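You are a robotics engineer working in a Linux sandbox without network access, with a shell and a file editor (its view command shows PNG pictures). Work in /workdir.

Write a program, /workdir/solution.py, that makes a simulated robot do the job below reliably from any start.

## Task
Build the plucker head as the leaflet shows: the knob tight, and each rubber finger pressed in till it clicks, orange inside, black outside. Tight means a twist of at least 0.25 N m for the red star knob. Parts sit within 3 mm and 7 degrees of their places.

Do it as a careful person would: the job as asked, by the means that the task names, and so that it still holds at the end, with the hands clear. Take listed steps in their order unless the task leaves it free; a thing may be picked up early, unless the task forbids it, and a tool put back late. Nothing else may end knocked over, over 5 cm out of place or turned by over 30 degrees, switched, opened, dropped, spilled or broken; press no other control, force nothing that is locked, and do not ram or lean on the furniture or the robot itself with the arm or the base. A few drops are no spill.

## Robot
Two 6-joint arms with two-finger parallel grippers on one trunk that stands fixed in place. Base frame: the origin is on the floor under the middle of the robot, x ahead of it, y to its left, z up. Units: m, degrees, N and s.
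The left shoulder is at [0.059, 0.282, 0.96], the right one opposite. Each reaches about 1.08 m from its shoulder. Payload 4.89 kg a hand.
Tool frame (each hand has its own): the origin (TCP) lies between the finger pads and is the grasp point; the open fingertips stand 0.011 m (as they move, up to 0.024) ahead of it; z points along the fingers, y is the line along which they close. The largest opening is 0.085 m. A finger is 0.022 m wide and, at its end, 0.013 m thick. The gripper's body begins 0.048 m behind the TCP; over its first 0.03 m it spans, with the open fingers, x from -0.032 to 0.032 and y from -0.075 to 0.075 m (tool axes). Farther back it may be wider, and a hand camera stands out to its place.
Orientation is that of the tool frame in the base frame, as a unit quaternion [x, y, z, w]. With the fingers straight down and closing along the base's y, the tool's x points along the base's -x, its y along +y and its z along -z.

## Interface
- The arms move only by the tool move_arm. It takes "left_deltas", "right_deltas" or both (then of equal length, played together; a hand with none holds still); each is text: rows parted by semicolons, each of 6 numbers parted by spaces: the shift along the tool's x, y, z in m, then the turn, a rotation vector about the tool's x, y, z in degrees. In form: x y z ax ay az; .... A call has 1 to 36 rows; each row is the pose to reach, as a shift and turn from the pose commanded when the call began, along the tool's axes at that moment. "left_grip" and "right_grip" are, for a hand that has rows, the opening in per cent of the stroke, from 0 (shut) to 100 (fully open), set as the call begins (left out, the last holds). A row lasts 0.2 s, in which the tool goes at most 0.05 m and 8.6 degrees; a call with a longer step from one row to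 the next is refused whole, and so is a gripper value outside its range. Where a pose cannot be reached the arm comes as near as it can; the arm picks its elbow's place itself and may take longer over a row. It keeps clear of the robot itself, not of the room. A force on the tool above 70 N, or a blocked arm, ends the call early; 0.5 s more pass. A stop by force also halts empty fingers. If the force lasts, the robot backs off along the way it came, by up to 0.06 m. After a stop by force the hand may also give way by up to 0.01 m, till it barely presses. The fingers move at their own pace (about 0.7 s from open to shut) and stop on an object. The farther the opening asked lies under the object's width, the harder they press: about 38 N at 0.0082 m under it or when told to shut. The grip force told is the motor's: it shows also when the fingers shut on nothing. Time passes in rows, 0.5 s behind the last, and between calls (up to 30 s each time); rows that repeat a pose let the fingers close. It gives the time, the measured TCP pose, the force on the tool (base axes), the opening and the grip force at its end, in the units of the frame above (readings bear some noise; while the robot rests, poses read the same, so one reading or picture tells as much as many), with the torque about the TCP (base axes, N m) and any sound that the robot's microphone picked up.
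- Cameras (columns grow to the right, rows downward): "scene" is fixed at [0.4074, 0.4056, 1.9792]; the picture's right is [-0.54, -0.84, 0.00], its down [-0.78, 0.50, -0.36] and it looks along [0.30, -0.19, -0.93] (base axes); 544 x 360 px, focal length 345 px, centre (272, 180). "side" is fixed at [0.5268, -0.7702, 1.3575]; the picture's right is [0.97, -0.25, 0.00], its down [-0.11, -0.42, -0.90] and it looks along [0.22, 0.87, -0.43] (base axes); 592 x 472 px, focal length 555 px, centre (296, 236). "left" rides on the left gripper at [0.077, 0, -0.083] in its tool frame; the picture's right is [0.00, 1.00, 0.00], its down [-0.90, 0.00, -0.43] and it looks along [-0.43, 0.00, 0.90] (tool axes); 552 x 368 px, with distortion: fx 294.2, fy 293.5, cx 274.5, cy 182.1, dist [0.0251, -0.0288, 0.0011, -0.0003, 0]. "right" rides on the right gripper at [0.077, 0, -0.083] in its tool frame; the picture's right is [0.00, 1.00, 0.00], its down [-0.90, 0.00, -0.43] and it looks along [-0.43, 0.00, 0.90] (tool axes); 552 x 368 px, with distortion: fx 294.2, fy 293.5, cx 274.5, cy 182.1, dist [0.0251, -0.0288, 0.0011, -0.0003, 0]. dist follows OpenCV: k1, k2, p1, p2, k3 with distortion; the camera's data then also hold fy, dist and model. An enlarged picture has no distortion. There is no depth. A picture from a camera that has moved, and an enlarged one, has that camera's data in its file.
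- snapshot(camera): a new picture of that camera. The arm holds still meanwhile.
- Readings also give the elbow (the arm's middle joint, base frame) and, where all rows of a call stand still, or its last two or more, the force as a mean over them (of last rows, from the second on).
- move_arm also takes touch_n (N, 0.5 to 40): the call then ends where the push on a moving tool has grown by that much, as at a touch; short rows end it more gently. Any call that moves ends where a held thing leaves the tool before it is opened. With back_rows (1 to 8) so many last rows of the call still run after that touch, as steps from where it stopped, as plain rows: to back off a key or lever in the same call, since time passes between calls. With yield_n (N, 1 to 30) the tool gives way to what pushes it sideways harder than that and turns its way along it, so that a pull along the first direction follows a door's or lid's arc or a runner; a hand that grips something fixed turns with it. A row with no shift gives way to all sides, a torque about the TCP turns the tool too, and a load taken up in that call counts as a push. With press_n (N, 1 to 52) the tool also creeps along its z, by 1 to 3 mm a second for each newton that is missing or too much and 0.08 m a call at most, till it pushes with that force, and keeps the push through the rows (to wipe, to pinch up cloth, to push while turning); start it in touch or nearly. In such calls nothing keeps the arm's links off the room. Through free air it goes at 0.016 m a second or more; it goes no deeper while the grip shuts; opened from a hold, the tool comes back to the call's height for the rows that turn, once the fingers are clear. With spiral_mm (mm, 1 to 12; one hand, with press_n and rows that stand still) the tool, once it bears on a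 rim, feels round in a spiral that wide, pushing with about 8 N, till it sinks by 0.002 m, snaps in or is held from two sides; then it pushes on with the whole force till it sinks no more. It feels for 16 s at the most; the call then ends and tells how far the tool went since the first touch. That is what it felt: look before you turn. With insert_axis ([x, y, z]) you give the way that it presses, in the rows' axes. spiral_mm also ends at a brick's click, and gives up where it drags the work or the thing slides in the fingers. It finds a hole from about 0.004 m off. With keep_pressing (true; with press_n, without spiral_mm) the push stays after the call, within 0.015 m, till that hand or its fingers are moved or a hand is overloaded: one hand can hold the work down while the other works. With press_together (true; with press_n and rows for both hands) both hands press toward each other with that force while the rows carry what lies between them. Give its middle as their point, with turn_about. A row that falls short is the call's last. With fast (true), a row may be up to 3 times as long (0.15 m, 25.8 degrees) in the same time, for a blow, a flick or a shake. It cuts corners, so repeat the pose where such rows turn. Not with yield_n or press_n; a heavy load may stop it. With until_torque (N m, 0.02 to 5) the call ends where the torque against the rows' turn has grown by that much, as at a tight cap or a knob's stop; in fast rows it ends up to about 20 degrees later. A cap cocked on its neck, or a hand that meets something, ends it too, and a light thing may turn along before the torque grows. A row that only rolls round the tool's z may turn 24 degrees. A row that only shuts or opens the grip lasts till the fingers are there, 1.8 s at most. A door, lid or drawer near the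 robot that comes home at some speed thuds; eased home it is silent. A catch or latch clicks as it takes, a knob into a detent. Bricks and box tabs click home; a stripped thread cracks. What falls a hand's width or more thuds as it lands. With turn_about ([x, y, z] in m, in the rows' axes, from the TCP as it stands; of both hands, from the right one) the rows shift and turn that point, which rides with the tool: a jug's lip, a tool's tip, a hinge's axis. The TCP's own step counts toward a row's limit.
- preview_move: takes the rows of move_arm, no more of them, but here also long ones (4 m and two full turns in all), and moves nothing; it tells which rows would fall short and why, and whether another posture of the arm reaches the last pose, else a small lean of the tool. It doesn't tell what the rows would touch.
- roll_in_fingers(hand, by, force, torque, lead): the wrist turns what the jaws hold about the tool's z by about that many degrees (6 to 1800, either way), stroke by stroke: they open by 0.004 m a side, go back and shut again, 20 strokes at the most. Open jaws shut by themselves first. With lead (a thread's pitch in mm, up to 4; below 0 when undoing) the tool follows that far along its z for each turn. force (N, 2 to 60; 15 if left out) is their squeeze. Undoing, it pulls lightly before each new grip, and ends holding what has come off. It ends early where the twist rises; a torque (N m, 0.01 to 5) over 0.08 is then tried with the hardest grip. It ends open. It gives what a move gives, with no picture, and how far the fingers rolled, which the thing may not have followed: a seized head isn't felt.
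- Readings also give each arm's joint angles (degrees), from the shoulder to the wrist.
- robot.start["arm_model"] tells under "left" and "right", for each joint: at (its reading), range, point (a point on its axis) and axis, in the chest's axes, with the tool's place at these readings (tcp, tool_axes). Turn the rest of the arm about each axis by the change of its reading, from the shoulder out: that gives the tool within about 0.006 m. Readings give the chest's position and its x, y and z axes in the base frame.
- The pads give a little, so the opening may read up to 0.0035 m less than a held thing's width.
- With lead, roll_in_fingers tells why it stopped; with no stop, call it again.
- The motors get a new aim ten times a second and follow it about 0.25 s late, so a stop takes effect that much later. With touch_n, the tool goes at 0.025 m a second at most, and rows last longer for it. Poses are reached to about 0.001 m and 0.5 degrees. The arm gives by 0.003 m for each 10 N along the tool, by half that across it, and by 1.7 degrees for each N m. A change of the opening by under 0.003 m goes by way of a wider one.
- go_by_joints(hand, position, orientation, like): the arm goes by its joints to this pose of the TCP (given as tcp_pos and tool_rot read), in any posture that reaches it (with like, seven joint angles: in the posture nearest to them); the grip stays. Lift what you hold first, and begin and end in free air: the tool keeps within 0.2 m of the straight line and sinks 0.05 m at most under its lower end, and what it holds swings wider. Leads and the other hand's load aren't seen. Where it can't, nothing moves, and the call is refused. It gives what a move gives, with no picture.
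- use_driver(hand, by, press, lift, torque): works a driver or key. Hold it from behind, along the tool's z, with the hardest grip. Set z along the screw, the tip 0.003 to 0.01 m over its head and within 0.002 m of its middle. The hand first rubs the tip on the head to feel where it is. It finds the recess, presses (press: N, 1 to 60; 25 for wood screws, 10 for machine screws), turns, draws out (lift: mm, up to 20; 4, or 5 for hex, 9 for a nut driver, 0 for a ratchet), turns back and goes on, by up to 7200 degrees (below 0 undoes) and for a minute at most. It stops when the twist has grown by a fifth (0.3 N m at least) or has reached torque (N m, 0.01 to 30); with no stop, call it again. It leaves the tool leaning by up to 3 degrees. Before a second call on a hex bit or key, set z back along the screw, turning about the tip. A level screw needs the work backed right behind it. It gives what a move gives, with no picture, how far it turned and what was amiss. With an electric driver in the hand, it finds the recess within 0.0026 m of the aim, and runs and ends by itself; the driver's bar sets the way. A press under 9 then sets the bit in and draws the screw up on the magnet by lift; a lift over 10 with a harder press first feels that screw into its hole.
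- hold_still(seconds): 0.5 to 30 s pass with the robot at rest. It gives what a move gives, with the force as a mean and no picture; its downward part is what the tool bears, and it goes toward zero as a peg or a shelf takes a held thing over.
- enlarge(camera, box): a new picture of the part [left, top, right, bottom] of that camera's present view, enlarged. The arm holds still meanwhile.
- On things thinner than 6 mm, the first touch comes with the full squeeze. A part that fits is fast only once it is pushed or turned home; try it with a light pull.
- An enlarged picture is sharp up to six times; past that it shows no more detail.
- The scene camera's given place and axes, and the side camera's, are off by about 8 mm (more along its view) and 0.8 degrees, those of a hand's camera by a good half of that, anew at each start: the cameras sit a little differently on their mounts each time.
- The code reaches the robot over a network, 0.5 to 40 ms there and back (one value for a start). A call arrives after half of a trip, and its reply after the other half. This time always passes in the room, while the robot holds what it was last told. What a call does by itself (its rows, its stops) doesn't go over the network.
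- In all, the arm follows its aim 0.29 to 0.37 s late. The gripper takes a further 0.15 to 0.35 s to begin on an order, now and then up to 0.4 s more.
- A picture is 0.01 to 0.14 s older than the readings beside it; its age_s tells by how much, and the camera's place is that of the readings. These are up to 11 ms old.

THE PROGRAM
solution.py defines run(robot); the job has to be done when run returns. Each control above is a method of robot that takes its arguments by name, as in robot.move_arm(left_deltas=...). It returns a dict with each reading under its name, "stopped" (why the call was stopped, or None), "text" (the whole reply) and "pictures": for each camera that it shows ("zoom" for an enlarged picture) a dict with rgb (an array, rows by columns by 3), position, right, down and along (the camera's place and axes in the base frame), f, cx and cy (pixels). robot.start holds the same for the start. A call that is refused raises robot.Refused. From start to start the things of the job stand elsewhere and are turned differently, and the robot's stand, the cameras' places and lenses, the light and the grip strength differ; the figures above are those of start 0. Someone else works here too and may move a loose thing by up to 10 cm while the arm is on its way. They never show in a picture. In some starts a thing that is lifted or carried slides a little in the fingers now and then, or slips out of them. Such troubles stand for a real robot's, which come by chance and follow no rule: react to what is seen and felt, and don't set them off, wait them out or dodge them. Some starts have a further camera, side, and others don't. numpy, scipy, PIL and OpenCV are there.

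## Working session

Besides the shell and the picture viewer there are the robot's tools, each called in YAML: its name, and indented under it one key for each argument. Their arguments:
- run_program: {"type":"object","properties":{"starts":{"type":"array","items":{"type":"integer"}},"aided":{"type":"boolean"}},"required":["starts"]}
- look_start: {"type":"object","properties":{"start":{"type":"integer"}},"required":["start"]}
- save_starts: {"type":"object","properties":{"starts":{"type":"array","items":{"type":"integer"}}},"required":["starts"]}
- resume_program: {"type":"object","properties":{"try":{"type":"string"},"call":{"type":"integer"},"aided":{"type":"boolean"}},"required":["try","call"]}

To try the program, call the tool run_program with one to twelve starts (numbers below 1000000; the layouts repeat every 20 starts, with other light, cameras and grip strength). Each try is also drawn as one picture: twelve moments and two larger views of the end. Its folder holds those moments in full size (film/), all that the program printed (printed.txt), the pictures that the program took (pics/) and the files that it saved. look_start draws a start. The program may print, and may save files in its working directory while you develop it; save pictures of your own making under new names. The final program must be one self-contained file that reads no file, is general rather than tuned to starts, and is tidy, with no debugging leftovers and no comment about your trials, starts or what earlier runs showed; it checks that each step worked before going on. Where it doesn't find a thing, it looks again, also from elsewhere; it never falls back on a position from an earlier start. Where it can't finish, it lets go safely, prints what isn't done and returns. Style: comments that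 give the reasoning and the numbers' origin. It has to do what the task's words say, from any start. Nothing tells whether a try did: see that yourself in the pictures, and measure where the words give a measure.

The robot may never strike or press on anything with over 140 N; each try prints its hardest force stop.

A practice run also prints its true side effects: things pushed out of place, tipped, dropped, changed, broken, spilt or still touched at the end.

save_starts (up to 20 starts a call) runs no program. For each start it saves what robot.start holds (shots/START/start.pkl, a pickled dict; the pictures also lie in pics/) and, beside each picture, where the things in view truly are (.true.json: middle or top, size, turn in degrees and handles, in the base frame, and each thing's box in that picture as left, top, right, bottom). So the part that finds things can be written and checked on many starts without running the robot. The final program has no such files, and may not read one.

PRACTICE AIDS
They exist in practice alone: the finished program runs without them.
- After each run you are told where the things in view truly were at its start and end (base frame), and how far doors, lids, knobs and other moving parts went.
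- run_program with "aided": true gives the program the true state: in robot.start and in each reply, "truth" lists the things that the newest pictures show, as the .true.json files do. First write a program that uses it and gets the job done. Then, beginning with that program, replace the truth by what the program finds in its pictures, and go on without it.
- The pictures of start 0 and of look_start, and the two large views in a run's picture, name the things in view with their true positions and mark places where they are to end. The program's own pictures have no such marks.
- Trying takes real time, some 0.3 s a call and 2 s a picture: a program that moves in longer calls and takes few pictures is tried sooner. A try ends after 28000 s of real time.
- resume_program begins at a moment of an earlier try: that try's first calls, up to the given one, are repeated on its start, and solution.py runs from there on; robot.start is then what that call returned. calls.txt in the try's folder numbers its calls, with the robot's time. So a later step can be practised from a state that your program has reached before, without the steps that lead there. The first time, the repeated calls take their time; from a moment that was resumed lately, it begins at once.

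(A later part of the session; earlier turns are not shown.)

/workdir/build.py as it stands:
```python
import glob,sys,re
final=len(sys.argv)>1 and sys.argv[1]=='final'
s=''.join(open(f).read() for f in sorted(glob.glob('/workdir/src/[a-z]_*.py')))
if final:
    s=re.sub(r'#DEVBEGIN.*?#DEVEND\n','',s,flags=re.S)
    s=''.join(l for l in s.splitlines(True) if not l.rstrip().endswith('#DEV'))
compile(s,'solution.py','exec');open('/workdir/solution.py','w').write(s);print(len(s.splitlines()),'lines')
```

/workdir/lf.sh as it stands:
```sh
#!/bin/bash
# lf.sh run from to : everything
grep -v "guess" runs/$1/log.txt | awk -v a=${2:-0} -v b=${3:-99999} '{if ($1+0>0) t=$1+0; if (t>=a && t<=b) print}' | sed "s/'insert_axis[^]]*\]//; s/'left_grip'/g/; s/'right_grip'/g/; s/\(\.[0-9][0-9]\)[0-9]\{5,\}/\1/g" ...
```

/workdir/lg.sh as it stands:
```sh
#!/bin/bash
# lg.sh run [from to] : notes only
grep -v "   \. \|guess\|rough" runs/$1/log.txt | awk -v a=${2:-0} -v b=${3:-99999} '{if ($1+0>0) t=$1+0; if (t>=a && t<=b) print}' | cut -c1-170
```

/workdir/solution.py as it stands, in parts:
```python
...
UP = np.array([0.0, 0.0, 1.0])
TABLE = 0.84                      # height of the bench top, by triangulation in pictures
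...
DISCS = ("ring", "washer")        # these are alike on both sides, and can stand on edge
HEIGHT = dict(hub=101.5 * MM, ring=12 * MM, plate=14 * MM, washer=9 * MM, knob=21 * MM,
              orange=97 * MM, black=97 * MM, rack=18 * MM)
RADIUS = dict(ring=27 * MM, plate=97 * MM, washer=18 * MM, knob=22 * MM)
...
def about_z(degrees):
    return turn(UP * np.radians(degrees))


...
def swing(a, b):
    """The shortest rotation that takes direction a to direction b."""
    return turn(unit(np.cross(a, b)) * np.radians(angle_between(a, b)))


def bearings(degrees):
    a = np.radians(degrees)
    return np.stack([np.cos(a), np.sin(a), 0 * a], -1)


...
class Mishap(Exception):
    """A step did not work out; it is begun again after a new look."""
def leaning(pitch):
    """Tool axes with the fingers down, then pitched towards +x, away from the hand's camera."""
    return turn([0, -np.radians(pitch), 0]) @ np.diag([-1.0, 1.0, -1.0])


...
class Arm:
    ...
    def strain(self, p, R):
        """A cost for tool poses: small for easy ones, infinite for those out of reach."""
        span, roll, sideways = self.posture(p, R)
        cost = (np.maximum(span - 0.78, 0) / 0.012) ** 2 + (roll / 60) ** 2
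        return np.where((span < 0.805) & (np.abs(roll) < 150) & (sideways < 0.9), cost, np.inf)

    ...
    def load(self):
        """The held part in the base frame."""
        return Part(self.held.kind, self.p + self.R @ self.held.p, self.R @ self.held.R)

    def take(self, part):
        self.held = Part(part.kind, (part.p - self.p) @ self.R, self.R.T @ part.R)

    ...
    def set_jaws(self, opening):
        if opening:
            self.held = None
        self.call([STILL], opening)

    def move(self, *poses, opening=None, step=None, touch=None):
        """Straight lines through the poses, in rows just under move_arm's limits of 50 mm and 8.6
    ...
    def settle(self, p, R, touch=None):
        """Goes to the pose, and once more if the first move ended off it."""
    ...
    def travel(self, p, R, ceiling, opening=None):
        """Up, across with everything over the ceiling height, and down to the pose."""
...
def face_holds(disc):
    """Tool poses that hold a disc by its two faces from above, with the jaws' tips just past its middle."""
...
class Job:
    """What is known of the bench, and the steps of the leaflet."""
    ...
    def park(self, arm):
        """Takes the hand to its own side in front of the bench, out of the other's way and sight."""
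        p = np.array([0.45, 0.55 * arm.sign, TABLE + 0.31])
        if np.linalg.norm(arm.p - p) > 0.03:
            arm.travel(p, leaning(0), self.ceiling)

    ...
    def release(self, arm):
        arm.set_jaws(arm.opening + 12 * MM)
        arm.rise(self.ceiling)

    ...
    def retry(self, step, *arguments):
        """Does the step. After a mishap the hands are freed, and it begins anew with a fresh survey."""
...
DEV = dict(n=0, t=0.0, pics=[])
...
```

```bash
cd /workdir && for r in 341 355 358; do echo == $r; ./lg.sh 058_start$r | grep -i "tray\|MISHAP\|inspect ring\|inspect washer\|last look" | head -30; done; grep -h "tray \[" runs/058_start{379,399,439,459,479}/log.txt | cut -c1-120
```

```text
== 341
  41.3 inspect ring [686.4 460.5 844. ] tilt 0.8 yaw -0.0 0.95
  46.0 inspect washer [628.1 368.6 840.1] tilt 1.1 yaw 0.0 0.86
  50.8 tray [793.75 376.25   0.  ] [287.5 267.5] 90.00
  74.1 last look left ring [685.9 460.3 843.6] tilt 1.2 yaw 0.0 0.85 [-0.46 -0.08 -0.42] cost 7.30
  95.2 MISHAP INJECT on edge ring
 128.2 inspect ring [653.3 576.1 840.6] tilt 0.9 yaw 0.0 0.97
 133.1 inspect washer [627.5 368.6 840.9] tilt 0.8 yaw -0.1 0.86
 137.9 tray [793.75 376.25   0.  ] [287.5 267.5] 90.00
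 157.9 last look left ring [653.3 576.  839.6] tilt 1.0 yaw 0.0 0.92 [-0.04 -0.07 -1.01] cost 0.00
 188.5 inspect ring [729.5  74.  875.4] tilt 0.6 yaw -45.3 0.82
 192.7 last look left plate [831.1 375.3 843.3] tilt 0.3 yaw 20.1 0.96 [-0.43 -0.28 -0.55] cost 0.00
 223.8 last look left washer [627.2 368.6 840.2] tilt 0.5 yaw -0.0 0.86 [-0.23 -0.07 -0.68] cost 0.00
 245.5 MISHAP INJECT on edge washer
 270.3 inspect washer [681.3 406.4 844.5] tilt 0.6 yaw -0.1 0.90
 275.0 tray [793.75 376.25   0.  ] [287.5 267.5] 90.00
 295.8 last look left washer [681.  406.5 844. ] tilt 0.7 yaw -0.1 0.86 [-0.23  0.14 -0.48] cost 0.00
 330.3 inspect washer [729.1  74.4 918.2] tilt 0.1 yaw -14.8 0.86
== 355
  42.3 inspect ring [736.2 459.2 843.6] tilt 0.9 yaw 0.0 0.95
  47.0 inspect washer [676.1 384.9 839.6] tilt 1.2 yaw -0.1 0.86
  51.6 tray [841.25 375.     0.  ] [287.5 270. ] 90.00
  84.4 last look left ring [735.4 459.2 843.2] tilt 1.2 yaw 0.0 0.93 [-0.73 -0.11 -0.38] cost 8.40
 106.9 MISHAP INJECT on edge ring
 139.2 inspect ring [697.2 576.3 839. ] tilt 0.6 yaw 0.0 0.96
 144.0 inspect washer [676.1 384.8 839.6] tilt 1.1 yaw -0.1 0.86
 148.9 tray [842.5 375.    0. ] [290. 270.] 90.00
 173.2 last look left ring [697.  576.  839.4] tilt 1.0 yaw 0.0 0.92 [-0.26 -0.26  0.39] cost 0.00
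 200.9 inspect ring [783.  104.2 875.8] tilt 1.6 yaw -37.5 0.82
 204.6 last look left plate [881.  374.1 843.3] tilt 0.1 yaw 20.3 0.97 [-0.12 -0.29 -0.46] cost 0.00
 238.8 last look left washer [676.1 384.2 839.9] tilt 0.9 yaw -0.1 0.86 [-0.   -0.52  0.24] cost 0.10
 259.9 MISHAP INJECT on edge washer
 283.2 inspect washer [740.9 403.9 843.6] tilt 0.9 yaw 0.0 0.90
 287.8 tray [842.5 375.    0. ] [290. 270.] 90.00
 311.2 last look left washer [740.6 403.7 843.8] tilt 0.1 yaw 0.0 0.88 [-0.24 -0.24  0.23] cost 0.00
 338.4 inspect washer [784.3 103.2 918.1] tilt 0.3 yaw -22.9 0.85
== 358
  45.2 inspect ring [686.6 461.  844.3] tilt 0.9 yaw -0.0 0.96
  50.8 inspect washer [626.4 363.6 840.8] tilt 0.8 yaw -0.0 0.85
  55.3 tray [792.5  376.25   0.  ] [290.  267.5] 90.00
  76.9 last look left ring [686.9 460.1 843.8] tilt 1.3 yaw 0.0 0.86 [ 0.38 -0.77 -0.49] cost 6.70
  99.8 MISHAP INJECT on edge ring
 132.6 inspect ring [676.2 576.5 840.2] tilt 0.7 yaw -0.1 0.97
 137.5 inspect washer [626.7 363.8 840.3] tilt 1.0 yaw -0.0 0.86
 142.1 tray [792.5  376.25   0.  ] [290.  267.5] 90.00
 176.0 last look left ring [676.  576.  839.7] tilt 1.0 yaw -0.1 0.94 [-0.19 -0.49 -0.48] cost 0.00
 210.4 inspect ring [747.1  71.4 875.4] tilt 0.6 yaw -45.0 0.82
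 214.7 last look left plate [831.7 375.5 843.4] tilt 0.2 yaw 20.1 0.96 [-0.1  -0.26 -0.5 ] cost 0.00
 259.8 last look left washer [626.5 363.6 840. ] tilt 0.2 yaw -0.0 0.86 [-0.18 -0.12 -0.33] cost 0.30
 284.9 MISHAP INJECT on edge washer
 310.2 inspect washer [692.2 411.8 844.2] tilt 0.9 yaw -0.3 0.90
 315.1 tray [792.5  376.25   0.  ] [290.  267.5] 90.00
 346.8 last look left washer [691.8 411.4 844.1] tilt 0.6 yaw -0.3 0.88 [-0.28 -0.31 -0.16] cost 0.00
 376.4 inspect washer [746.7  71.2 918. ] tilt 0.5 yaw -30.5 0.85
  51.3 tray [793.75 325.     0.  ] [292.5 270. ] 90.00
 401.5 tray [794.81 323.43   0.  ] [292.33 270.69] 89.18
 454.4 tray [794.04 324.14   0.  ] [293.2  271.39] 88.26
  52.7 tray [791.25 326.25   0.  ] [267.5 287.5] 0.00
 601.1 tray [791.25 326.25   0.  ] [287.5 267.5] 90.00
  53.1 tray [793.75 323.75   0.  ] [287.5 267.5] 90.00
  55.8 tray [792.5  326.25   0.  ] [290.  267.5] 90.00
  52.8 tray [795.   323.75   0.  ] [267.5 290. ] 0.00
 533.2 tray [796.47 323.87   0.  ] [292.64 270.22] 89.40
```

```bash
cd /workdir && ./lf.sh 058_start355 60 130 170 | grep -B8 -A3 INJECT | head -60
```

```text
  95.7 in hand ring as is 0.42 opening 53.70
  95.7      taken 0.00 0.86 [-0.11 -1.32  0.12] [-0.4  -0.41  0.02]
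  99.0    . l n=13  p=[ 751.4  575.  1087.7] F=[ 0.1  0.1 -0.7] T=[0.02, 0.02, 0.0] o=53.7  
 101.6    . l n=5  p=[751.6 574.5 915.8] F=[-2.1 -2.6  7.4] T=[-0.21, 0.9, 0.29] o=53.7  
 102.3    . l n=5 {'touch_n': 4} p=[751.5 574.4 916. ] F=[0.9 0.2 1.4] T=[0.03, 0.11, -0.02] o=53.7 stopped in row 1 (left hand): the force on the tool changed by as much
 104.2    . l n=1 {g: 77.29} p=[751.6 574.3 916.9] F=[ 0.  -0.2  0.5] T=[-0.02, -0.02, 0.02] o=66.1  
 105.2    . l n=2  p=[721.8 574.6 920.5] F=[ 0.2  0.3 -0.2] T=[0.01, 0.0, 0.03] o=66.1  
 106.9    . l n=5  p=[ 721.5  575.2 1087.4] F=[-0.5 -0.3 -0.7] T=[-0.02, 0.02, 0.03] o=66.1  
 106.9 MISHAP INJECT on edge ring
 108.1    . l n=1 {g: 91.88} p=[ 721.6  575.2 1087.3] F=[ 0.2 -0.4  0.2] T=[0.02, -0.03, 0.01] o=78.4  
 109.0    . r n=1 {g: 100.0} p=[ 450.7 -550.1 1149.7] F=[-0.1 -0.1  0.3] T=[0.02, -0.02, -0.01] o=84.8  
 112.0    . l n=12 {g: 99.99} p=[ 760.2  609.6 1136.8] F=[ 0.3  0.4 -0.3] T=[0.01, -0.04, 0.02] o=85.2  
```

```bash
cd /workdir && cat > exp/edge2.py <<'EOF'


# ---- practice only: stop after the washer; first stand the ring and the washer on edge, by way of the other hand ----
import os
START = int(os.getcwd().split("start")[-1]) if "start" in os.getcwd() else 0
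def build(self):
    for kind in ("ring", "plate", "washer"):
        self.retry(self.mount, kind)
Job.build = build
_feed = Job.feed
def feed(self, arm, goal):
    if goal.kind in DISCS and not DEV.get(goal.kind) and arm is self.left:
        DEV[goal.kind] = True
        other = self.other(arm)
        R = about_z(-25) @ leaning(90) @ (about_z(0))
        R = R @ arm.held.R.T @ arm.held.R
        R = swing(R @ arm.held.axis, -bearings(-25)) @ R
        arm.travel(np.array([0.64, 0.02, TABLE + 0.33]), R, self.ceiling)
        disc = arm.load()
        p, Q = face_holds(disc)
        k = 2 if other.strain(p, Q)[2] < other.strain(p, Q)[7] else 7
        other.travel(p[k] + 0.08 * UP, Q[k], self.ceiling, HEIGHT[disc.kind] + 0.012)
        other.settle(p[k] + 0.04 * UP, Q[k])
        other.settle(p[k] + 0.002 * UP, Q[k], touch=8)
        other.set_jaws(0)
        other.take(disc)
        arm.set_jaws(arm.opening + 0.02)
        arm.move((arm.p - 0.08 * arm.R[:, 2], arm.R))
        self.park(arm)
        hub = self.parts["hub"].p
        spot = np.array([hub[0] - 0.06, hub[1] - (0.15 if disc.kind == "ring" else 0.16), TABLE + RADIUS[disc.kind]])
        Q = about_z(START * 37 % 60 - 30) @ other.R
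        p = spot - Q @ other.held.middle
        other.travel(p + 0.02 * UP, Q, self.ceiling)
        other.move((p - 0.004 * UP, Q), step=0.003, touch=2)
        self.release(other)
        raise Mishap("INJECT on edge " + goal.kind)
    _feed(self, arm, goal)
Job.feed = feed
EOF
python3 build.py && cat exp/edge2.py >> solution.py
```

```text
1817 lines
```

run_program:
  starts: [341,355,358]
  aided: true

```text
start 341: the program ran to its end; ended at 350 s after 215 calls; force stops 0; side effects: none; picture: runs/059_start341/film.png
truly, at the start (base frame, m): plucker hub middle [0.73, 0.073, 0.891], turned -93.0 degrees; blue seal ring middle [0.687, 0.46, 0.85], turned -90.0 degrees; white finger plate middle [0.832, 0.375, 0.859], turned -70.0 degrees; brass washer middle [0.628, 0.368, 0.844], turned -127.0 degrees; red star knob middle [0.653, 0.226, 0.853], turned -38.0 degrees; black rubber finger middle [0.858, -0.017, 0.888], turned 137.0 degrees; black rubber finger middle [0.637, -0.243, 0.888], turned -113.0 degrees; black rubber finger middle [0.642, -0.347, 0.888], turned -161.0 degrees; black rubber finger middle [0.785, -0.369, 0.888], turned -24.0 degrees; black rubber finger middle [0.762, -0.31, 0.894], turned -90.0 degrees; black rubber finger middle [0.632, -0.079, 0.888], turned 79.0 degrees; black rubber finger middle [0.824, -0.19, 0.894], turned -90.0 degrees; black rubber finger middle [0.709, -0.076, 0.888], turned 6.0 degrees; orange rubber finger middle [0.835, -0.386, 0.888], turned -86.0 degrees; orange rubber finger middle [0.772, -0.075, 0.888], turned -137.0 degrees; orange rubber finger middle [0.762, -0.25, 0.894], turned -90.0 degrees
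truly, at the end (base frame, m): plucker hub middle [0.73, 0.073, 0.891], turned -93.0 degrees; blue seal ring middle [0.73, 0.073, 0.882], turned -105.0 degrees; white finger plate middle [0.73, 0.074, 0.904], turned -93.0 degrees; brass washer middle [0.73, 0.073, 0.923], turned -150.0 degrees; red star knob middle [0.653, 0.226, 0.853], turned -38.0 degrees; black rubber finger middle [0.858, -0.017, 0.888], turned 137.0 degrees; black rubber finger middle [0.637, -0.243, 0.888], turned -113.0 degrees; black rubber finger middle [0.642, -0.347, 0.888], turned -161.0 degrees; black rubber finger middle [0.785, -0.369, 0.888], turned -24.0 degrees; black rubber finger middle [0.762, -0.31, 0.894], turned -90.0 degrees; black rubber finger middle [0.632, -0.079, 0.888], turned 79.0 degrees; black rubber finger middle [0.824, -0.19, 0.894], turned -90.0 degrees; black rubber finger middle [0.709, -0.076, 0.888], turned 6.0 degrees; orange rubber finger middle [0.835, -0.386, 0.888], turned -86.0 degrees; orange rubber finger middle [0.772, -0.075, 0.888], turned -137.0 degrees; orange rubber finger middle [0.762, -0.25, 0.894], turned -90.0 degrees
the right arm falls short of its aim
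the right arm falls short of its aim
The plucker head is built.

start 355: the program ran to its end; ended at 355 s after 213 calls; force stops 0; side effects: none; picture: runs/059_start355/film.png
truly, at the start (base frame, m): plucker hub middle [0.784, 0.104, 0.891], turned -118.0 degrees; blue seal ring middle [0.737, 0.46, 0.85], turned -90.0 degrees; white finger plate middle [0.882, 0.375, 0.859], turned -70.0 degrees; brass washer middle [0.677, 0.385, 0.844], turned -30.0 degrees; red star knob middle [0.737, 0.293, 0.854], turned -90.0 degrees; black rubber finger middle [0.75, -0.13, 0.894], turned -90.0 degrees; black rubber finger middle [0.678, -0.093, 0.888], turned 83.0 degrees; black rubber finger middle [0.692, -0.194, 0.888], turned -144.0 degrees; black rubber finger middle [0.759, -0.061, 0.888], turned -75.0 degrees; black rubber finger middle [0.897, -0.423, 0.851], turned 156.0 degrees; black rubber finger middle [0.874, -0.13, 0.894], turned -90.0 degrees; black rubber finger middle [0.827, -0.426, 0.851], turned -4.0 degrees; black rubber finger middle [0.75, -0.389, 0.888], turned 109.0 degrees; orange rubber finger middle [0.693, -0.343, 0.888], turned 2.0 degrees; orange rubber finger middle [0.895, -0.049, 0.888], turned -146.0 degrees; orange rubber finger middle [0.674, -0.253, 0.888], turned 67.0 degrees
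truly, at the end (base frame, m): plucker hub middle [0.784, 0.104, 0.891], turned -118.0 degrees; blue seal ring middle [0.785, 0.105, 0.882], turned -105.0 degrees; white finger plate middle [0.785, 0.105, 0.904], turned -118.0 degrees; brass washer middle [0.785, 0.104, 0.923], turned -54.0 degrees; red star knob middle [0.74, 0.297, 0.854], turned -91.0 degrees; black rubber finger middle [0.75, -0.13, 0.894], turned -90.0 degrees; black rubber finger middle [0.678, -0.093, 0.888], turned 83.0 degrees; black rubber finger middle [0.692, -0.194, 0.888], turned -144.0 degrees; black rubber finger middle [0.759, -0.061, 0.888], turned -75.0 degrees; black rubber finger middle [0.897, -0.423, 0.851], turned 156.0 degrees; black rubber finger middle [0.874, -0.13, 0.894], turned -90.0 degrees; black rubber finger middle [0.827, -0.426, 0.851], turned -4.0 degrees; black rubber finger middle [0.75, -0.389, 0.888], turned 109.0 degrees; orange rubber finger middle [0.693, -0.343, 0.888], turned 2.0 degrees; orange rubber finger middle [0.895, -0.049, 0.888], turned -146.0 degrees; orange rubber finger middle [0.674, -0.253, 0.888], turned 67.0 degrees
the right arm falls short of its aim
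the right arm falls short of its aim
The plucker head is built.

start 358: the program ran to its end; ended at 473 s after 266 calls; force stops 0; side effects: none; picture: runs/059_start358/film.png
truly, at the start (base frame, m): plucker hub middle [0.747, 0.07, 0.891], turned -90.0 degrees; blue seal ring middle [0.687, 0.46, 0.85], turned -90.0 degrees; white finger plate middle [0.832, 0.375, 0.859], turned -70.0 degrees; brass washer middle [0.627, 0.363, 0.844], turned 37.0 degrees; red star knob middle [0.728, 0.198, 0.85], turned -86.0 degrees; black rubber finger middle [0.638, -0.045, 0.888], turned 132.0 degrees; black rubber finger middle [0.63, -0.255, 0.888], turned 86.0 degrees; black rubber finger middle [0.873, -0.038, 0.851], turned 144.0 degrees; black rubber finger middle [0.763, -0.072, 0.888], turned -133.0 degrees; black rubber finger middle [0.629, -0.142, 0.888], turned 117.0 degrees; black rubber finger middle [0.629, 0.125, 0.888], turned -117.0 degrees; black rubber finger middle [0.829, -0.204, 0.894], turned -102.0 degrees; black rubber finger middle [0.757, -0.373, 0.888], turned 47.0 degrees; orange rubber finger middle [0.825, -0.044, 0.889], turned 44.0 degrees; orange rubber finger middle [0.849, -0.398, 0.888], turned 72.0 degrees; orange rubber finger middle [0.707, -0.364, 0.888], turned 2.0 degrees
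truly, at the end (base frame, m): plucker hub middle [0.747, 0.07, 0.891], turned -90.0 degrees; blue seal ring middle [0.747, 0.07, 0.882], turned -112.0 degrees; white finger plate middle [0.747, 0.07, 0.904], turned -90.0 degrees; brass washer middle [0.747, 0.071, 0.923], turned 14.0 degrees; red star knob middle [0.728, 0.198, 0.85], turned -86.0 degrees; black rubber finger middle [0.638, -0.045, 0.888], turned 132.0 degrees; black rubber finger middle [0.63, -0.255, 0.888], turned 86.0 degrees; black rubber finger middle [0.873, -0.038, 0.851], turned 144.0 degrees; black rubber finger middle [0.763, -0.072, 0.888], turned -133.0 degrees; black rubber finger middle [0.629, -0.142, 0.888], turned 117.0 degrees; black rubber finger middle [0.629, 0.125, 0.888], turned -117.0 degrees; black rubber finger middle [0.829, -0.204, 0.894], turned -102.0 degrees; black rubber finger middle [0.757, -0.373, 0.888], turned 47.0 degrees; orange rubber finger middle [0.825, -0.044, 0.889], turned 44.0 degrees; orange rubber finger middle [0.849, -0.398, 0.888], turned 72.0 degrees; orange rubber finger middle [0.707, -0.364, 0.888], turned 2.0 degrees
the right arm falls short of its aim
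the right arm falls short of its aim
the washer part is not where it was seen
The plucker head is built.
```

```bash
cd /workdir && ./lg.sh 059_start358 230 480 | grep -v "^ *\(black\|orange\)" | head -50; sed -i 's/np.array(\[0.64, 0.02, TABLE + 0.33\])/np.array([0.53, -0.03, TABLE + 0.24])/' exp/edge2.py; python3 build.py && cat exp/edge2.py >> solution.py
```

```text
 230.0 in hand plate as is 0.93 opening 41.50
 230.0 delivery left plate [747.1  71.3 888.6] tilt 0.1 yaw -89.5 cost 0.00 spin 1
 234.7 in hand plate as is 0.94 opening 41.50
 263.4 fed plate [746.2  70.6 887.5] tilt 0.5 yaw 2.4 [-0.94 -0.7  -1.16]
 271.6 [0.97]
 271.6 inspect plate [746.2  71.4 888.4] tilt 0.1 yaw -0.1 0.97
 275.9 last look left washer [626.9 363.4 839.9] tilt 0.7 yaw 0.0 0.88 [ 0.16 -0.54 -0.1 ] cost 0.30
 282.4 lifted [-0.49  0.05 -0.47]
 283.9 lifted [ 0.11 -0.17 -0.79]
 283.9 inward 31 31 [13.14 11.51 11.  ]
 287.9 in hand washer as is 0.89 opening 35.50
 297.1 MISHAP the right arm falls short of its aim
 330.1 [0.98]
 330.1 inspect plate [746.4  71.4 888.3] tilt 0.2 yaw -0.1 0.98
 330.1 head moved [ 0.15 -0.08 -0.01] [ 0.01 -0.05 -0.  ]
 335.5 [0.86]
 335.5 inspect washer [777.1 376.9 843.7] tilt 0.8 yaw -0.2 0.86
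 342.4 [0.94 0.94 0.94 0.94]
 342.4 inspect knob [726.8 199.  840.1] tilt 0.3 yaw 34.1 0.94
 342.4 tray [792.5 377.5   0. ] [290. 270.] 90.00
 342.4 rack rack [ 764.3 -218.   839. ] tilt 0.1 yaw 168.3 0.87
 342.4 fingers 
 375.8 last look left washer [777.1 376.9 843.7] tilt 0.8 yaw -0.2 0.00 [0. 0. 0.] cost 0.00
 375.8 MISHAP the washer part is not where it was seen
 396.1 [0.97]
 396.1 inspect plate [746.1  71.4 888.1] tilt 0.2 yaw -0.1 0.97
 396.1 head moved [-0.26  0.02 -0.22] [-0.02 -0.02  0.  ]
 401.5 [0.9]
 401.5 inspect washer [685.5 397.2 844.1] tilt 0.8 yaw -0.1 0.90
 407.3 [0.94 0.94 0.57 0.94]
 407.3 inspect knob [727.1 199.1 840. ] tilt 0.2 yaw 34.1 0.94
 407.3 tray [792.5 377.5   0. ] [290. 270.] 90.00
 407.3 rack rack [ 764.4 -217.9  838.5] tilt 0.1 yaw 168.3 0.84
 407.3 fingers 
 435.5 last look left washer [685.3 396.3 843.8] tilt 0.7 yaw -0.1 0.86 [-0.17 -0.87 -0.27] cost 0.00
 443.9 lifted [-0.06  0.24 -0.64]
 445.4 lifted [ 0.06 -0.05 -0.69]
 445.4 inward 22 22 [24.49 28.   31.75]
 449.0 in hand washer as is 0.89 opening 35.90
 449.0 delivery left washer [747.   71.2 918.4] tilt 0.1 yaw -89.5 cost 0.00 spin 22
 451.6 in hand washer as is 0.81 opening 35.90
 459.7 fed washer [746.5  70.9 918.4] tilt 0.5 yaw -22.6 [-0.49 -0.3  -0.  ]
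 467.0 [0.85]
 467.0 inspect washer [747.1  71.4 917.8] tilt 0.6 yaw -22.6 0.85
1817 lines
```

run_program:
  starts: [341,355]
  aided: true

```text
start 341: the program ran to its end; ended at 1164 s after 649 calls; force stops 0; side effects: plucker black6 on the floor; picture: runs/060_start341/film.png
truly, at the start (base frame, m): plucker hub middle [0.73, 0.073, 0.891], turned -93.0 degrees; blue seal ring middle [0.687, 0.46, 0.85], turned -90.0 degrees; white finger plate middle [0.832, 0.375, 0.859], turned -70.0 degrees; brass washer middle [0.628, 0.368, 0.844], turned -127.0 degrees; red star knob middle [0.653, 0.226, 0.853], turned -38.0 degrees; black rubber finger middle [0.858, -0.017, 0.888], turned 137.0 degrees; black rubber finger middle [0.637, -0.243, 0.888], turned -113.0 degrees; black rubber finger middle [0.642, -0.347, 0.888], turned -161.0 degrees; black rubber finger middle [0.785, -0.369, 0.888], turned -24.0 degrees; black rubber finger middle [0.762, -0.31, 0.894], turned -90.0 degrees; black rubber finger middle [0.632, -0.079, 0.888], turned 79.0 degrees; black rubber finger middle [0.824, -0.19, 0.894], turned -90.0 degrees; black rubber finger middle [0.709, -0.076, 0.888], turned 6.0 degrees; orange rubber finger middle [0.835, -0.386, 0.888], turned -86.0 degrees; orange rubber finger middle [0.772, -0.075, 0.888], turned -137.0 degrees; orange rubber finger middle [0.762, -0.25, 0.894], turned -90.0 degrees
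truly, at the end (base frame, m): plucker hub middle [0.73, 0.073, 0.891], turned -93.0 degrees; blue seal ring middle [0.73, 0.074, 0.882], turned -126.0 degrees; white finger plate middle [0.73, 0.074, 0.904], turned -93.0 degrees; brass washer middle [0.73, 0.074, 0.923], turned -162.0 degrees; red star knob middle [0.653, 0.226, 0.853], turned -38.0 degrees; black rubber finger middle [0.858, -0.017, 0.888], turned 137.0 degrees; black rubber finger middle [0.637, -0.243, 0.888], turned -113.0 degrees; black rubber finger middle [0.642, -0.347, 0.889], turned -161.0 degrees; black rubber finger middle [0.785, -0.369, 0.889], turned -24.0 degrees; black rubber finger middle [0.762, -0.311, 0.894], turned -90.0 degrees; black rubber finger middle [1.138, -0.301, 0.011], turned 66.0 degrees; black rubber finger middle [0.824, -0.191, 0.894], turned -90.0 degrees; black rubber finger middle [0.672, -0.023, 0.851], turned 46.0 degrees; orange rubber finger middle [0.835, -0.386, 0.888], turned -86.0 degrees; orange rubber finger middle [0.751, 0.213, 0.889], turned -110.0 degrees; orange rubber finger middle [0.762, -0.251, 0.894], turned -90.0 degrees
INJECT on edge ring
the ring sits askew in the jaws
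the ring sits askew in the jaws
the ring sits askew in the jaws
the ring sits askew in the jaws
the ring part is not where it was seen
the ring part is not where it was seen
INJECT on edge washer
The plucker head is built.

start 355: the program ran to its end; ended at 2388 s after 1204 calls; force stops 0; side effects: none; picture: runs/060_start355/film.png
truly, at the start (base frame, m): plucker hub middle [0.784, 0.104, 0.891], turned -118.0 degrees; blue seal ring middle [0.737, 0.46, 0.85], turned -90.0 degrees; white finger plate middle [0.882, 0.375, 0.859], turned -70.0 degrees; brass washer middle [0.677, 0.385, 0.844], turned -30.0 degrees; red star knob middle [0.737, 0.293, 0.854], turned -90.0 degrees; black rubber finger middle [0.75, -0.13, 0.894], turned -90.0 degrees; black rubber finger middle [0.678, -0.093, 0.888], turned 83.0 degrees; black rubber finger middle [0.692, -0.194, 0.888], turned -144.0 degrees; black rubber finger middle [0.759, -0.061, 0.888], turned -75.0 degrees; black rubber finger middle [0.897, -0.423, 0.851], turned 156.0 degrees; black rubber finger middle [0.874, -0.13, 0.894], turned -90.0 degrees; black rubber finger middle [0.827, -0.426, 0.851], turned -4.0 degrees; black rubber finger middle [0.75, -0.389, 0.888], turned 109.0 degrees; orange rubber finger middle [0.693, -0.343, 0.888], turned 2.0 degrees; orange rubber finger middle [0.895, -0.049, 0.888], turned -146.0 degrees; orange rubber finger middle [0.674, -0.253, 0.888], turned 67.0 degrees
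truly, at the end (base frame, m): plucker hub middle [0.784, 0.104, 0.891], turned -118.0 degrees; blue seal ring middle [0.785, 0.104, 0.882], turned 33.0 degrees; white finger plate middle [0.785, 0.105, 0.904], turned -118.0 degrees; brass washer middle [0.767, -0.01, 0.858], turned 95.0 degrees; red star knob middle [0.737, 0.293, 0.854], turned -90.0 degrees; black rubber finger middle [0.75, -0.13, 0.894], turned -90.0 degrees; black rubber finger middle [0.678, -0.093, 0.888], turned 83.0 degrees; black rubber finger middle [0.692, -0.194, 0.888], turned -144.0 degrees; black rubber finger middle [0.821, -0.073, 0.859], turned -179.0 degrees; black rubber finger middle [0.897, -0.423, 0.851], turned 156.0 degrees; black rubber finger middle [0.874, -0.13, 0.894], turned -90.0 degrees; black rubber finger middle [0.827, -0.426, 0.851], turned -4.0 degrees; black rubber finger middle [0.75, -0.389, 0.888], turned 109.0 degrees; orange rubber finger middle [0.693, -0.343, 0.888], turned 2.0 degrees; orange rubber finger middle [0.895, -0.049, 0.888], turned -146.0 degrees; orange rubber finger middle [0.674, -0.253, 0.888], turned 67.0 degrees
INJECT on edge ring
the jaws met something beside the ring part
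the jaws met something beside the ring part
the jaws met something beside the ring part
the ring stood on edge, and is laid flat
the ring stood on edge, and is laid flat
the ring stood on edge, and is laid flat
INJECT on edge washer
the washer stood on edge, and is laid flat
the washer stood on edge, and is laid flat
the washer part is not where it was seen
the washer part is not where it was seen
the washer part is not where it was seen
the washer part is not where it was seen
the washer part is not where it was seen
the washer part is not where it was seen
the washer part is not where it was seen
Giving up after 10 tries. Not done: washer, knob, 4 orange finger(s), 8 black finger(s)
```

```bash
cd /workdir && ./lg.sh 060_start341 90 1170 | grep -v "^ *\(black\|orange\)\|inspect plate\|inspect knob\|rack rack\|tray \[\|head moved\|^ *[0-9.]* \[\|fingers $" | head -120
```

```text
 116.7 MISHAP INJECT on edge ring
 143.3 inspect hub [729.4  73.8 839.9] tilt 0.1 yaw -92.9 0.77
 160.8 inspect ring [674.4 -61.8 867.5] tilt 90.5 yaw 143.5 0.67
 166.3 inspect washer [628.  368.7 840.3] tilt 1.2 yaw -0.0 0.86
 198.1 last look left ring [673.6 -62.8 867.6] tilt 88.2 yaw 144.8 0.78 [-0.89 -1.1   0.3 ] cost 69.10
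 205.6 lifted [0.04 0.4  0.21]
 207.0 lifted [ 0.28 -0.22 -0.02]
 207.0 inward 0 31 [-3.4  -2.04 -0.35]
 208.5 in hand ring as is 0.38 opening 11.70
 208.5 MISHAP the ring sits askew in the jaws
 242.2 inspect hub [729.6  74.2 839.8] tilt 0.2 yaw -92.9 0.77
 260.6 inspect ring [719.8 -33.1 866.2] tilt 90.5 yaw 140.4 0.71
 267.1 inspect washer [627.5 368.8 840.5] tilt 1.0 yaw -0.1 0.85
 301.8 last look left ring [719.3 -33.5 866.3] tilt 88.0 yaw 140.7 0.79 [-0.58 -0.43  0.33] cost 46.30
 308.5 lifted [-0.06 -0.03 -0.34]
 309.9 lifted [-0.38 -0.01  0.13]
 309.9 inward 0 31 [4.12 7.   6.6 ]
 311.4 in hand ring as is 0.32 opening 11.60
 311.4 MISHAP the ring sits askew in the jaws
 345.6 inspect hub [729.3  73.8 840. ] tilt 0.2 yaw -92.9 0.75
 361.8 inspect ring [733.1 -40.6 865.7] tilt 90.4 yaw 150.3 0.70
 368.4 inspect washer [627.7 368.8 840. ] tilt 1.1 yaw -0.3 0.85
 405.6 last look left ring [732.3 -41.1 865.8] tilt 88.2 yaw 150.8 0.81 [-0.79 -0.49  0.36] cost 12.30
 413.0 lifted [ 0.09 -0.01 -0.26]
 414.5 lifted [-0.31  0.2  -0.11]
 414.5 inward 0 31 [ 4.05  8.88 13.28]
 416.0 in hand ring as is 0.29 opening 11.90
 416.0 MISHAP the ring sits askew in the jaws
 449.3 inspect hub [729.2  73.9 839.9] tilt 0.3 yaw -92.9 0.78
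 464.4 inspect ring [749.  -44.6 865.7] tilt 90.3 yaw 163.6 0.72
 470.2 inspect washer [628.  368.7 839.7] tilt 1.4 yaw -0.1 0.86
 494.4 last look left ring [748.2 -45.6 865.8] tilt 87.6 yaw 163.8 0.80 [-0.87 -0.96  0.34] cost 15.10
 500.9 lifted [ 0.26 -0.03 -0.2 ]
 502.3 lifted [-0.21 -0.16 -0.11]
 502.3 inward 6 31 [10.56 13.72 15.26]
 505.0 in hand ring as is 0.32 opening 11.50
 505.0 MISHAP the ring sits askew in the jaws
 538.1 inspect hub [729.4  74.1 840.1] tilt 0.2 yaw -92.9 0.75
 553.6 inspect ring [758.8 -61.8 867.1] tilt 90.4 yaw 168.0 0.65
 558.1 inspect ring [747.2 -59.5 866.3] tilt 89.7 yaw -12.0 0.66
 563.8 inspect washer [627.6 368.8 840.4] tilt 1.1 yaw -0.0 0.86
 587.5 last look left ring [746.7 -58.5 866.3] tilt 91.0 yaw -11.1 0.34 [-0.47  1.15 -0.13] cost 6.70
 587.5 MISHAP the ring part is not where it was seen
 617.4 inspect hub [729.3  73.8 840.1] tilt 0.1 yaw -92.9 0.79
 634.1 inspect ring [759.  -59.6 866.4] tilt 90.5 yaw 168.2 0.69
 639.8 inspect washer [627.8 368.8 840.2] tilt 1.2 yaw -0.0 0.87
 670.6 last look left ring [757.  -59.3 866.5] tilt 91.2 yaw 168.1 0.13 [-1.97  0.31  0.05] cost 83.00
 670.6 MISHAP the ring part is not where it was seen
 699.0 inspect hub [729.6  74.  839.7] tilt 0.2 yaw -92.9 0.78
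 760.5 inspect ring [1091.9 -379.1  855.7] tilt 40.8 yaw 23.3 0.24
 808.3 inspect ring [732.4 -36.1 839.9] tilt 0.7 yaw 0.1 0.67
 814.0 inspect washer [628.  369.  839.9] tilt 1.3 yaw -0.0 0.86
 861.9 calibrate right 0.97 plate [831.  375.2 844.1] tilt 0.2 yaw 20.1 [ 2.55 -1.03 -6.36] [ 0.42 -0.05  0.16]
 861.9 ASIDE orange [758.  -87.6 864. ] tilt 92.2 yaw 139.4 left 0.00 4.88
 867.5 last look right orange [756.7 -89.  863.8] tilt 91.3 yaw 139.6 0.92 [-1.45 -1.53  0.54] cost 4.90
 874.1 lifted [-0.31  0.06 -0.12]
 875.6 in hand orange as is 0.37 opening 22.00
 875.6      taken 0.00 0.88 [-0.85 -0.18 -0.43] [ 0.07 -0.04 -0.38]
 875.6 handover cost 2.40 [ 0.66 -0.07  1.06] [ 0.02  0.64 -0.77] [-0.41  0.71  0.57]
 879.1 in hand orange as is 0.61 opening 22.00
 879.1      taken 0.00 0.83 [-0.53  0.   -0.72] [ 0.13 -0.31 -0.03]
 879.1      taken 8.00 0.85 [-0.79 -0.12 -0.82] [-0.37 -0.48  0.17]
 897.0 in hand orange as is 0.55 opening 17.90
 897.0      taken 0.00 0.81 [-0.02 -1.6   0.76] [ 0.15 -1.67  0.07]
 897.0 delivery left orange [749.6 214.  840. ] tilt 0.0 yaw 0.0 cost 0.00 spin 23
 901.1 in hand orange as is 0.19 opening 17.90
 901.1      taken 0.00 0.83 [-0.96  1.93 -0.81] [-0.75  0.49  0.22]
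 921.5 last look right ring [731.5 -36.8 839.4] tilt 0.7 yaw 0.1 0.92 [-0.87 -0.76 -0.5 ] cost 1.00
 928.4 lifted [-0.32  0.48 -0.07]
 929.8 lifted [ 0.07  0.03 -0.22]
 929.8 inward 8 31 [12.45  9.51  7.37]
 932.6 in hand ring as is 0.57 opening 53.70
 932.6      taken 0.00 0.84 [-0.87  0.54 -1.07] [ 0.11  0.61 -0.1 ]
 932.6      taken 0.00 0.85 [-0.84  0.67 -1.25] [ 0.2   0.53 -1.51]
 932.6 delivery right ring [729.5  74.  875.2] tilt 0.2 yaw -92.9 cost 0.00 spin 28
 934.8 in hand ring as is 0.55 opening 53.70
 934.8      taken 0.00 0.75 [-0.82 -0.9   0.17] [-0.11  0.19 -0.15]
 934.8      taken 0.00 0.79 [-1.02 -1.02  0.45] [-0.15  0.46 -0.64]
 943.8 fed ring [728.8  73.7 874.7] tilt 0.2 yaw -42.6 [-0.72 -0.27 -0.5 ]
 950.6 inspect ring [728.7  73.3 876.4] tilt 1.6 yaw -42.5 0.82
 959.8 last look left plate [831.1 375.4 843.5] tilt 0.2 yaw 20.2 0.96 [-0.23 -0.13 -0.65] cost 0.00
 967.4 lifted [-0.06 -0.24 -3.07]
 968.8 lifted [ 0.17 -0.16 -3.96]
 970.3 in hand plate as is 0.90 opening 41.50
 970.3 delivery left plate [729.5  74.  888.2] tilt 0.2 yaw -92.9 cost 0.00 spin 1
 973.9 in hand plate as is 0.90 opening 41.50
 981.4 fed plate [729.4  73.8 888.3] tilt 0.4 yaw -3.2 [-0.09 -0.14  0.03]
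 991.9 last look left washer [627.6 368.8 839.9] tilt 0.7 yaw -0.0 0.88 [-0.38 -0.16 -0.  ] cost 1.00
1000.0 lifted [ 0.1   0.19 -0.7 ]
1001.5 lifted [-0.28 -0.04 -0.64]
1001.5 inward 31 31 [13.82 12.16 11.58]
1005.4 in hand washer as is 0.79 opening 35.50
1005.4      taken 0.00 0.90 [-0.53  0.64 -0.05] [-0.07  0.95  0.13]
1034.8 MISHAP INJECT on edge washer
1078.3 inspect washer [646.9 -55.5 840.9] tilt 1.1 yaw 0.0 0.90
1125.4 last look right washer [647.1 -55.4 840.2] tilt 0.5 yaw 0.0 0.89 [ 0.15  0.13 -0.66] cost 1.00
1132.9 lifted [ 0.25 -0.23 -0.71]
1134.4 lifted [-0.19  0.09 -0.83]
1134.4 inward 3 31 [16.86 12.41  8.12]
1137.0 in hand washer as is 0.77 opening 34.90
1137.0      taken 0.00 0.87 [-0.74  0.08 -0.5 ] [-0.42  0.81 -0.05]
1137.0 delivery right washer [729.5  73.8 917.7] tilt 0.3 yaw -92.9 cost 0.00 spin 28
1139.2 in hand washer as is 0.77 opening 34.90
1139.2      taken 0.00 0.83 [-0.56 -0.49 -0.12] [ 0.34 -0.09 -0.09]
1139.2      taken 0.00 0.89 [-1.19 -0.85  0.78] [ 0.35  0.89 -0.57]
1151.1 fed washer [728.1  72.8 918.7] tilt 0.6 yaw -44.5 [-1.35 -1.01  0.95]
1157.6 inspect washer [729.1  73.5 918.7] tilt 1.1 yaw -44.5 0.85
```

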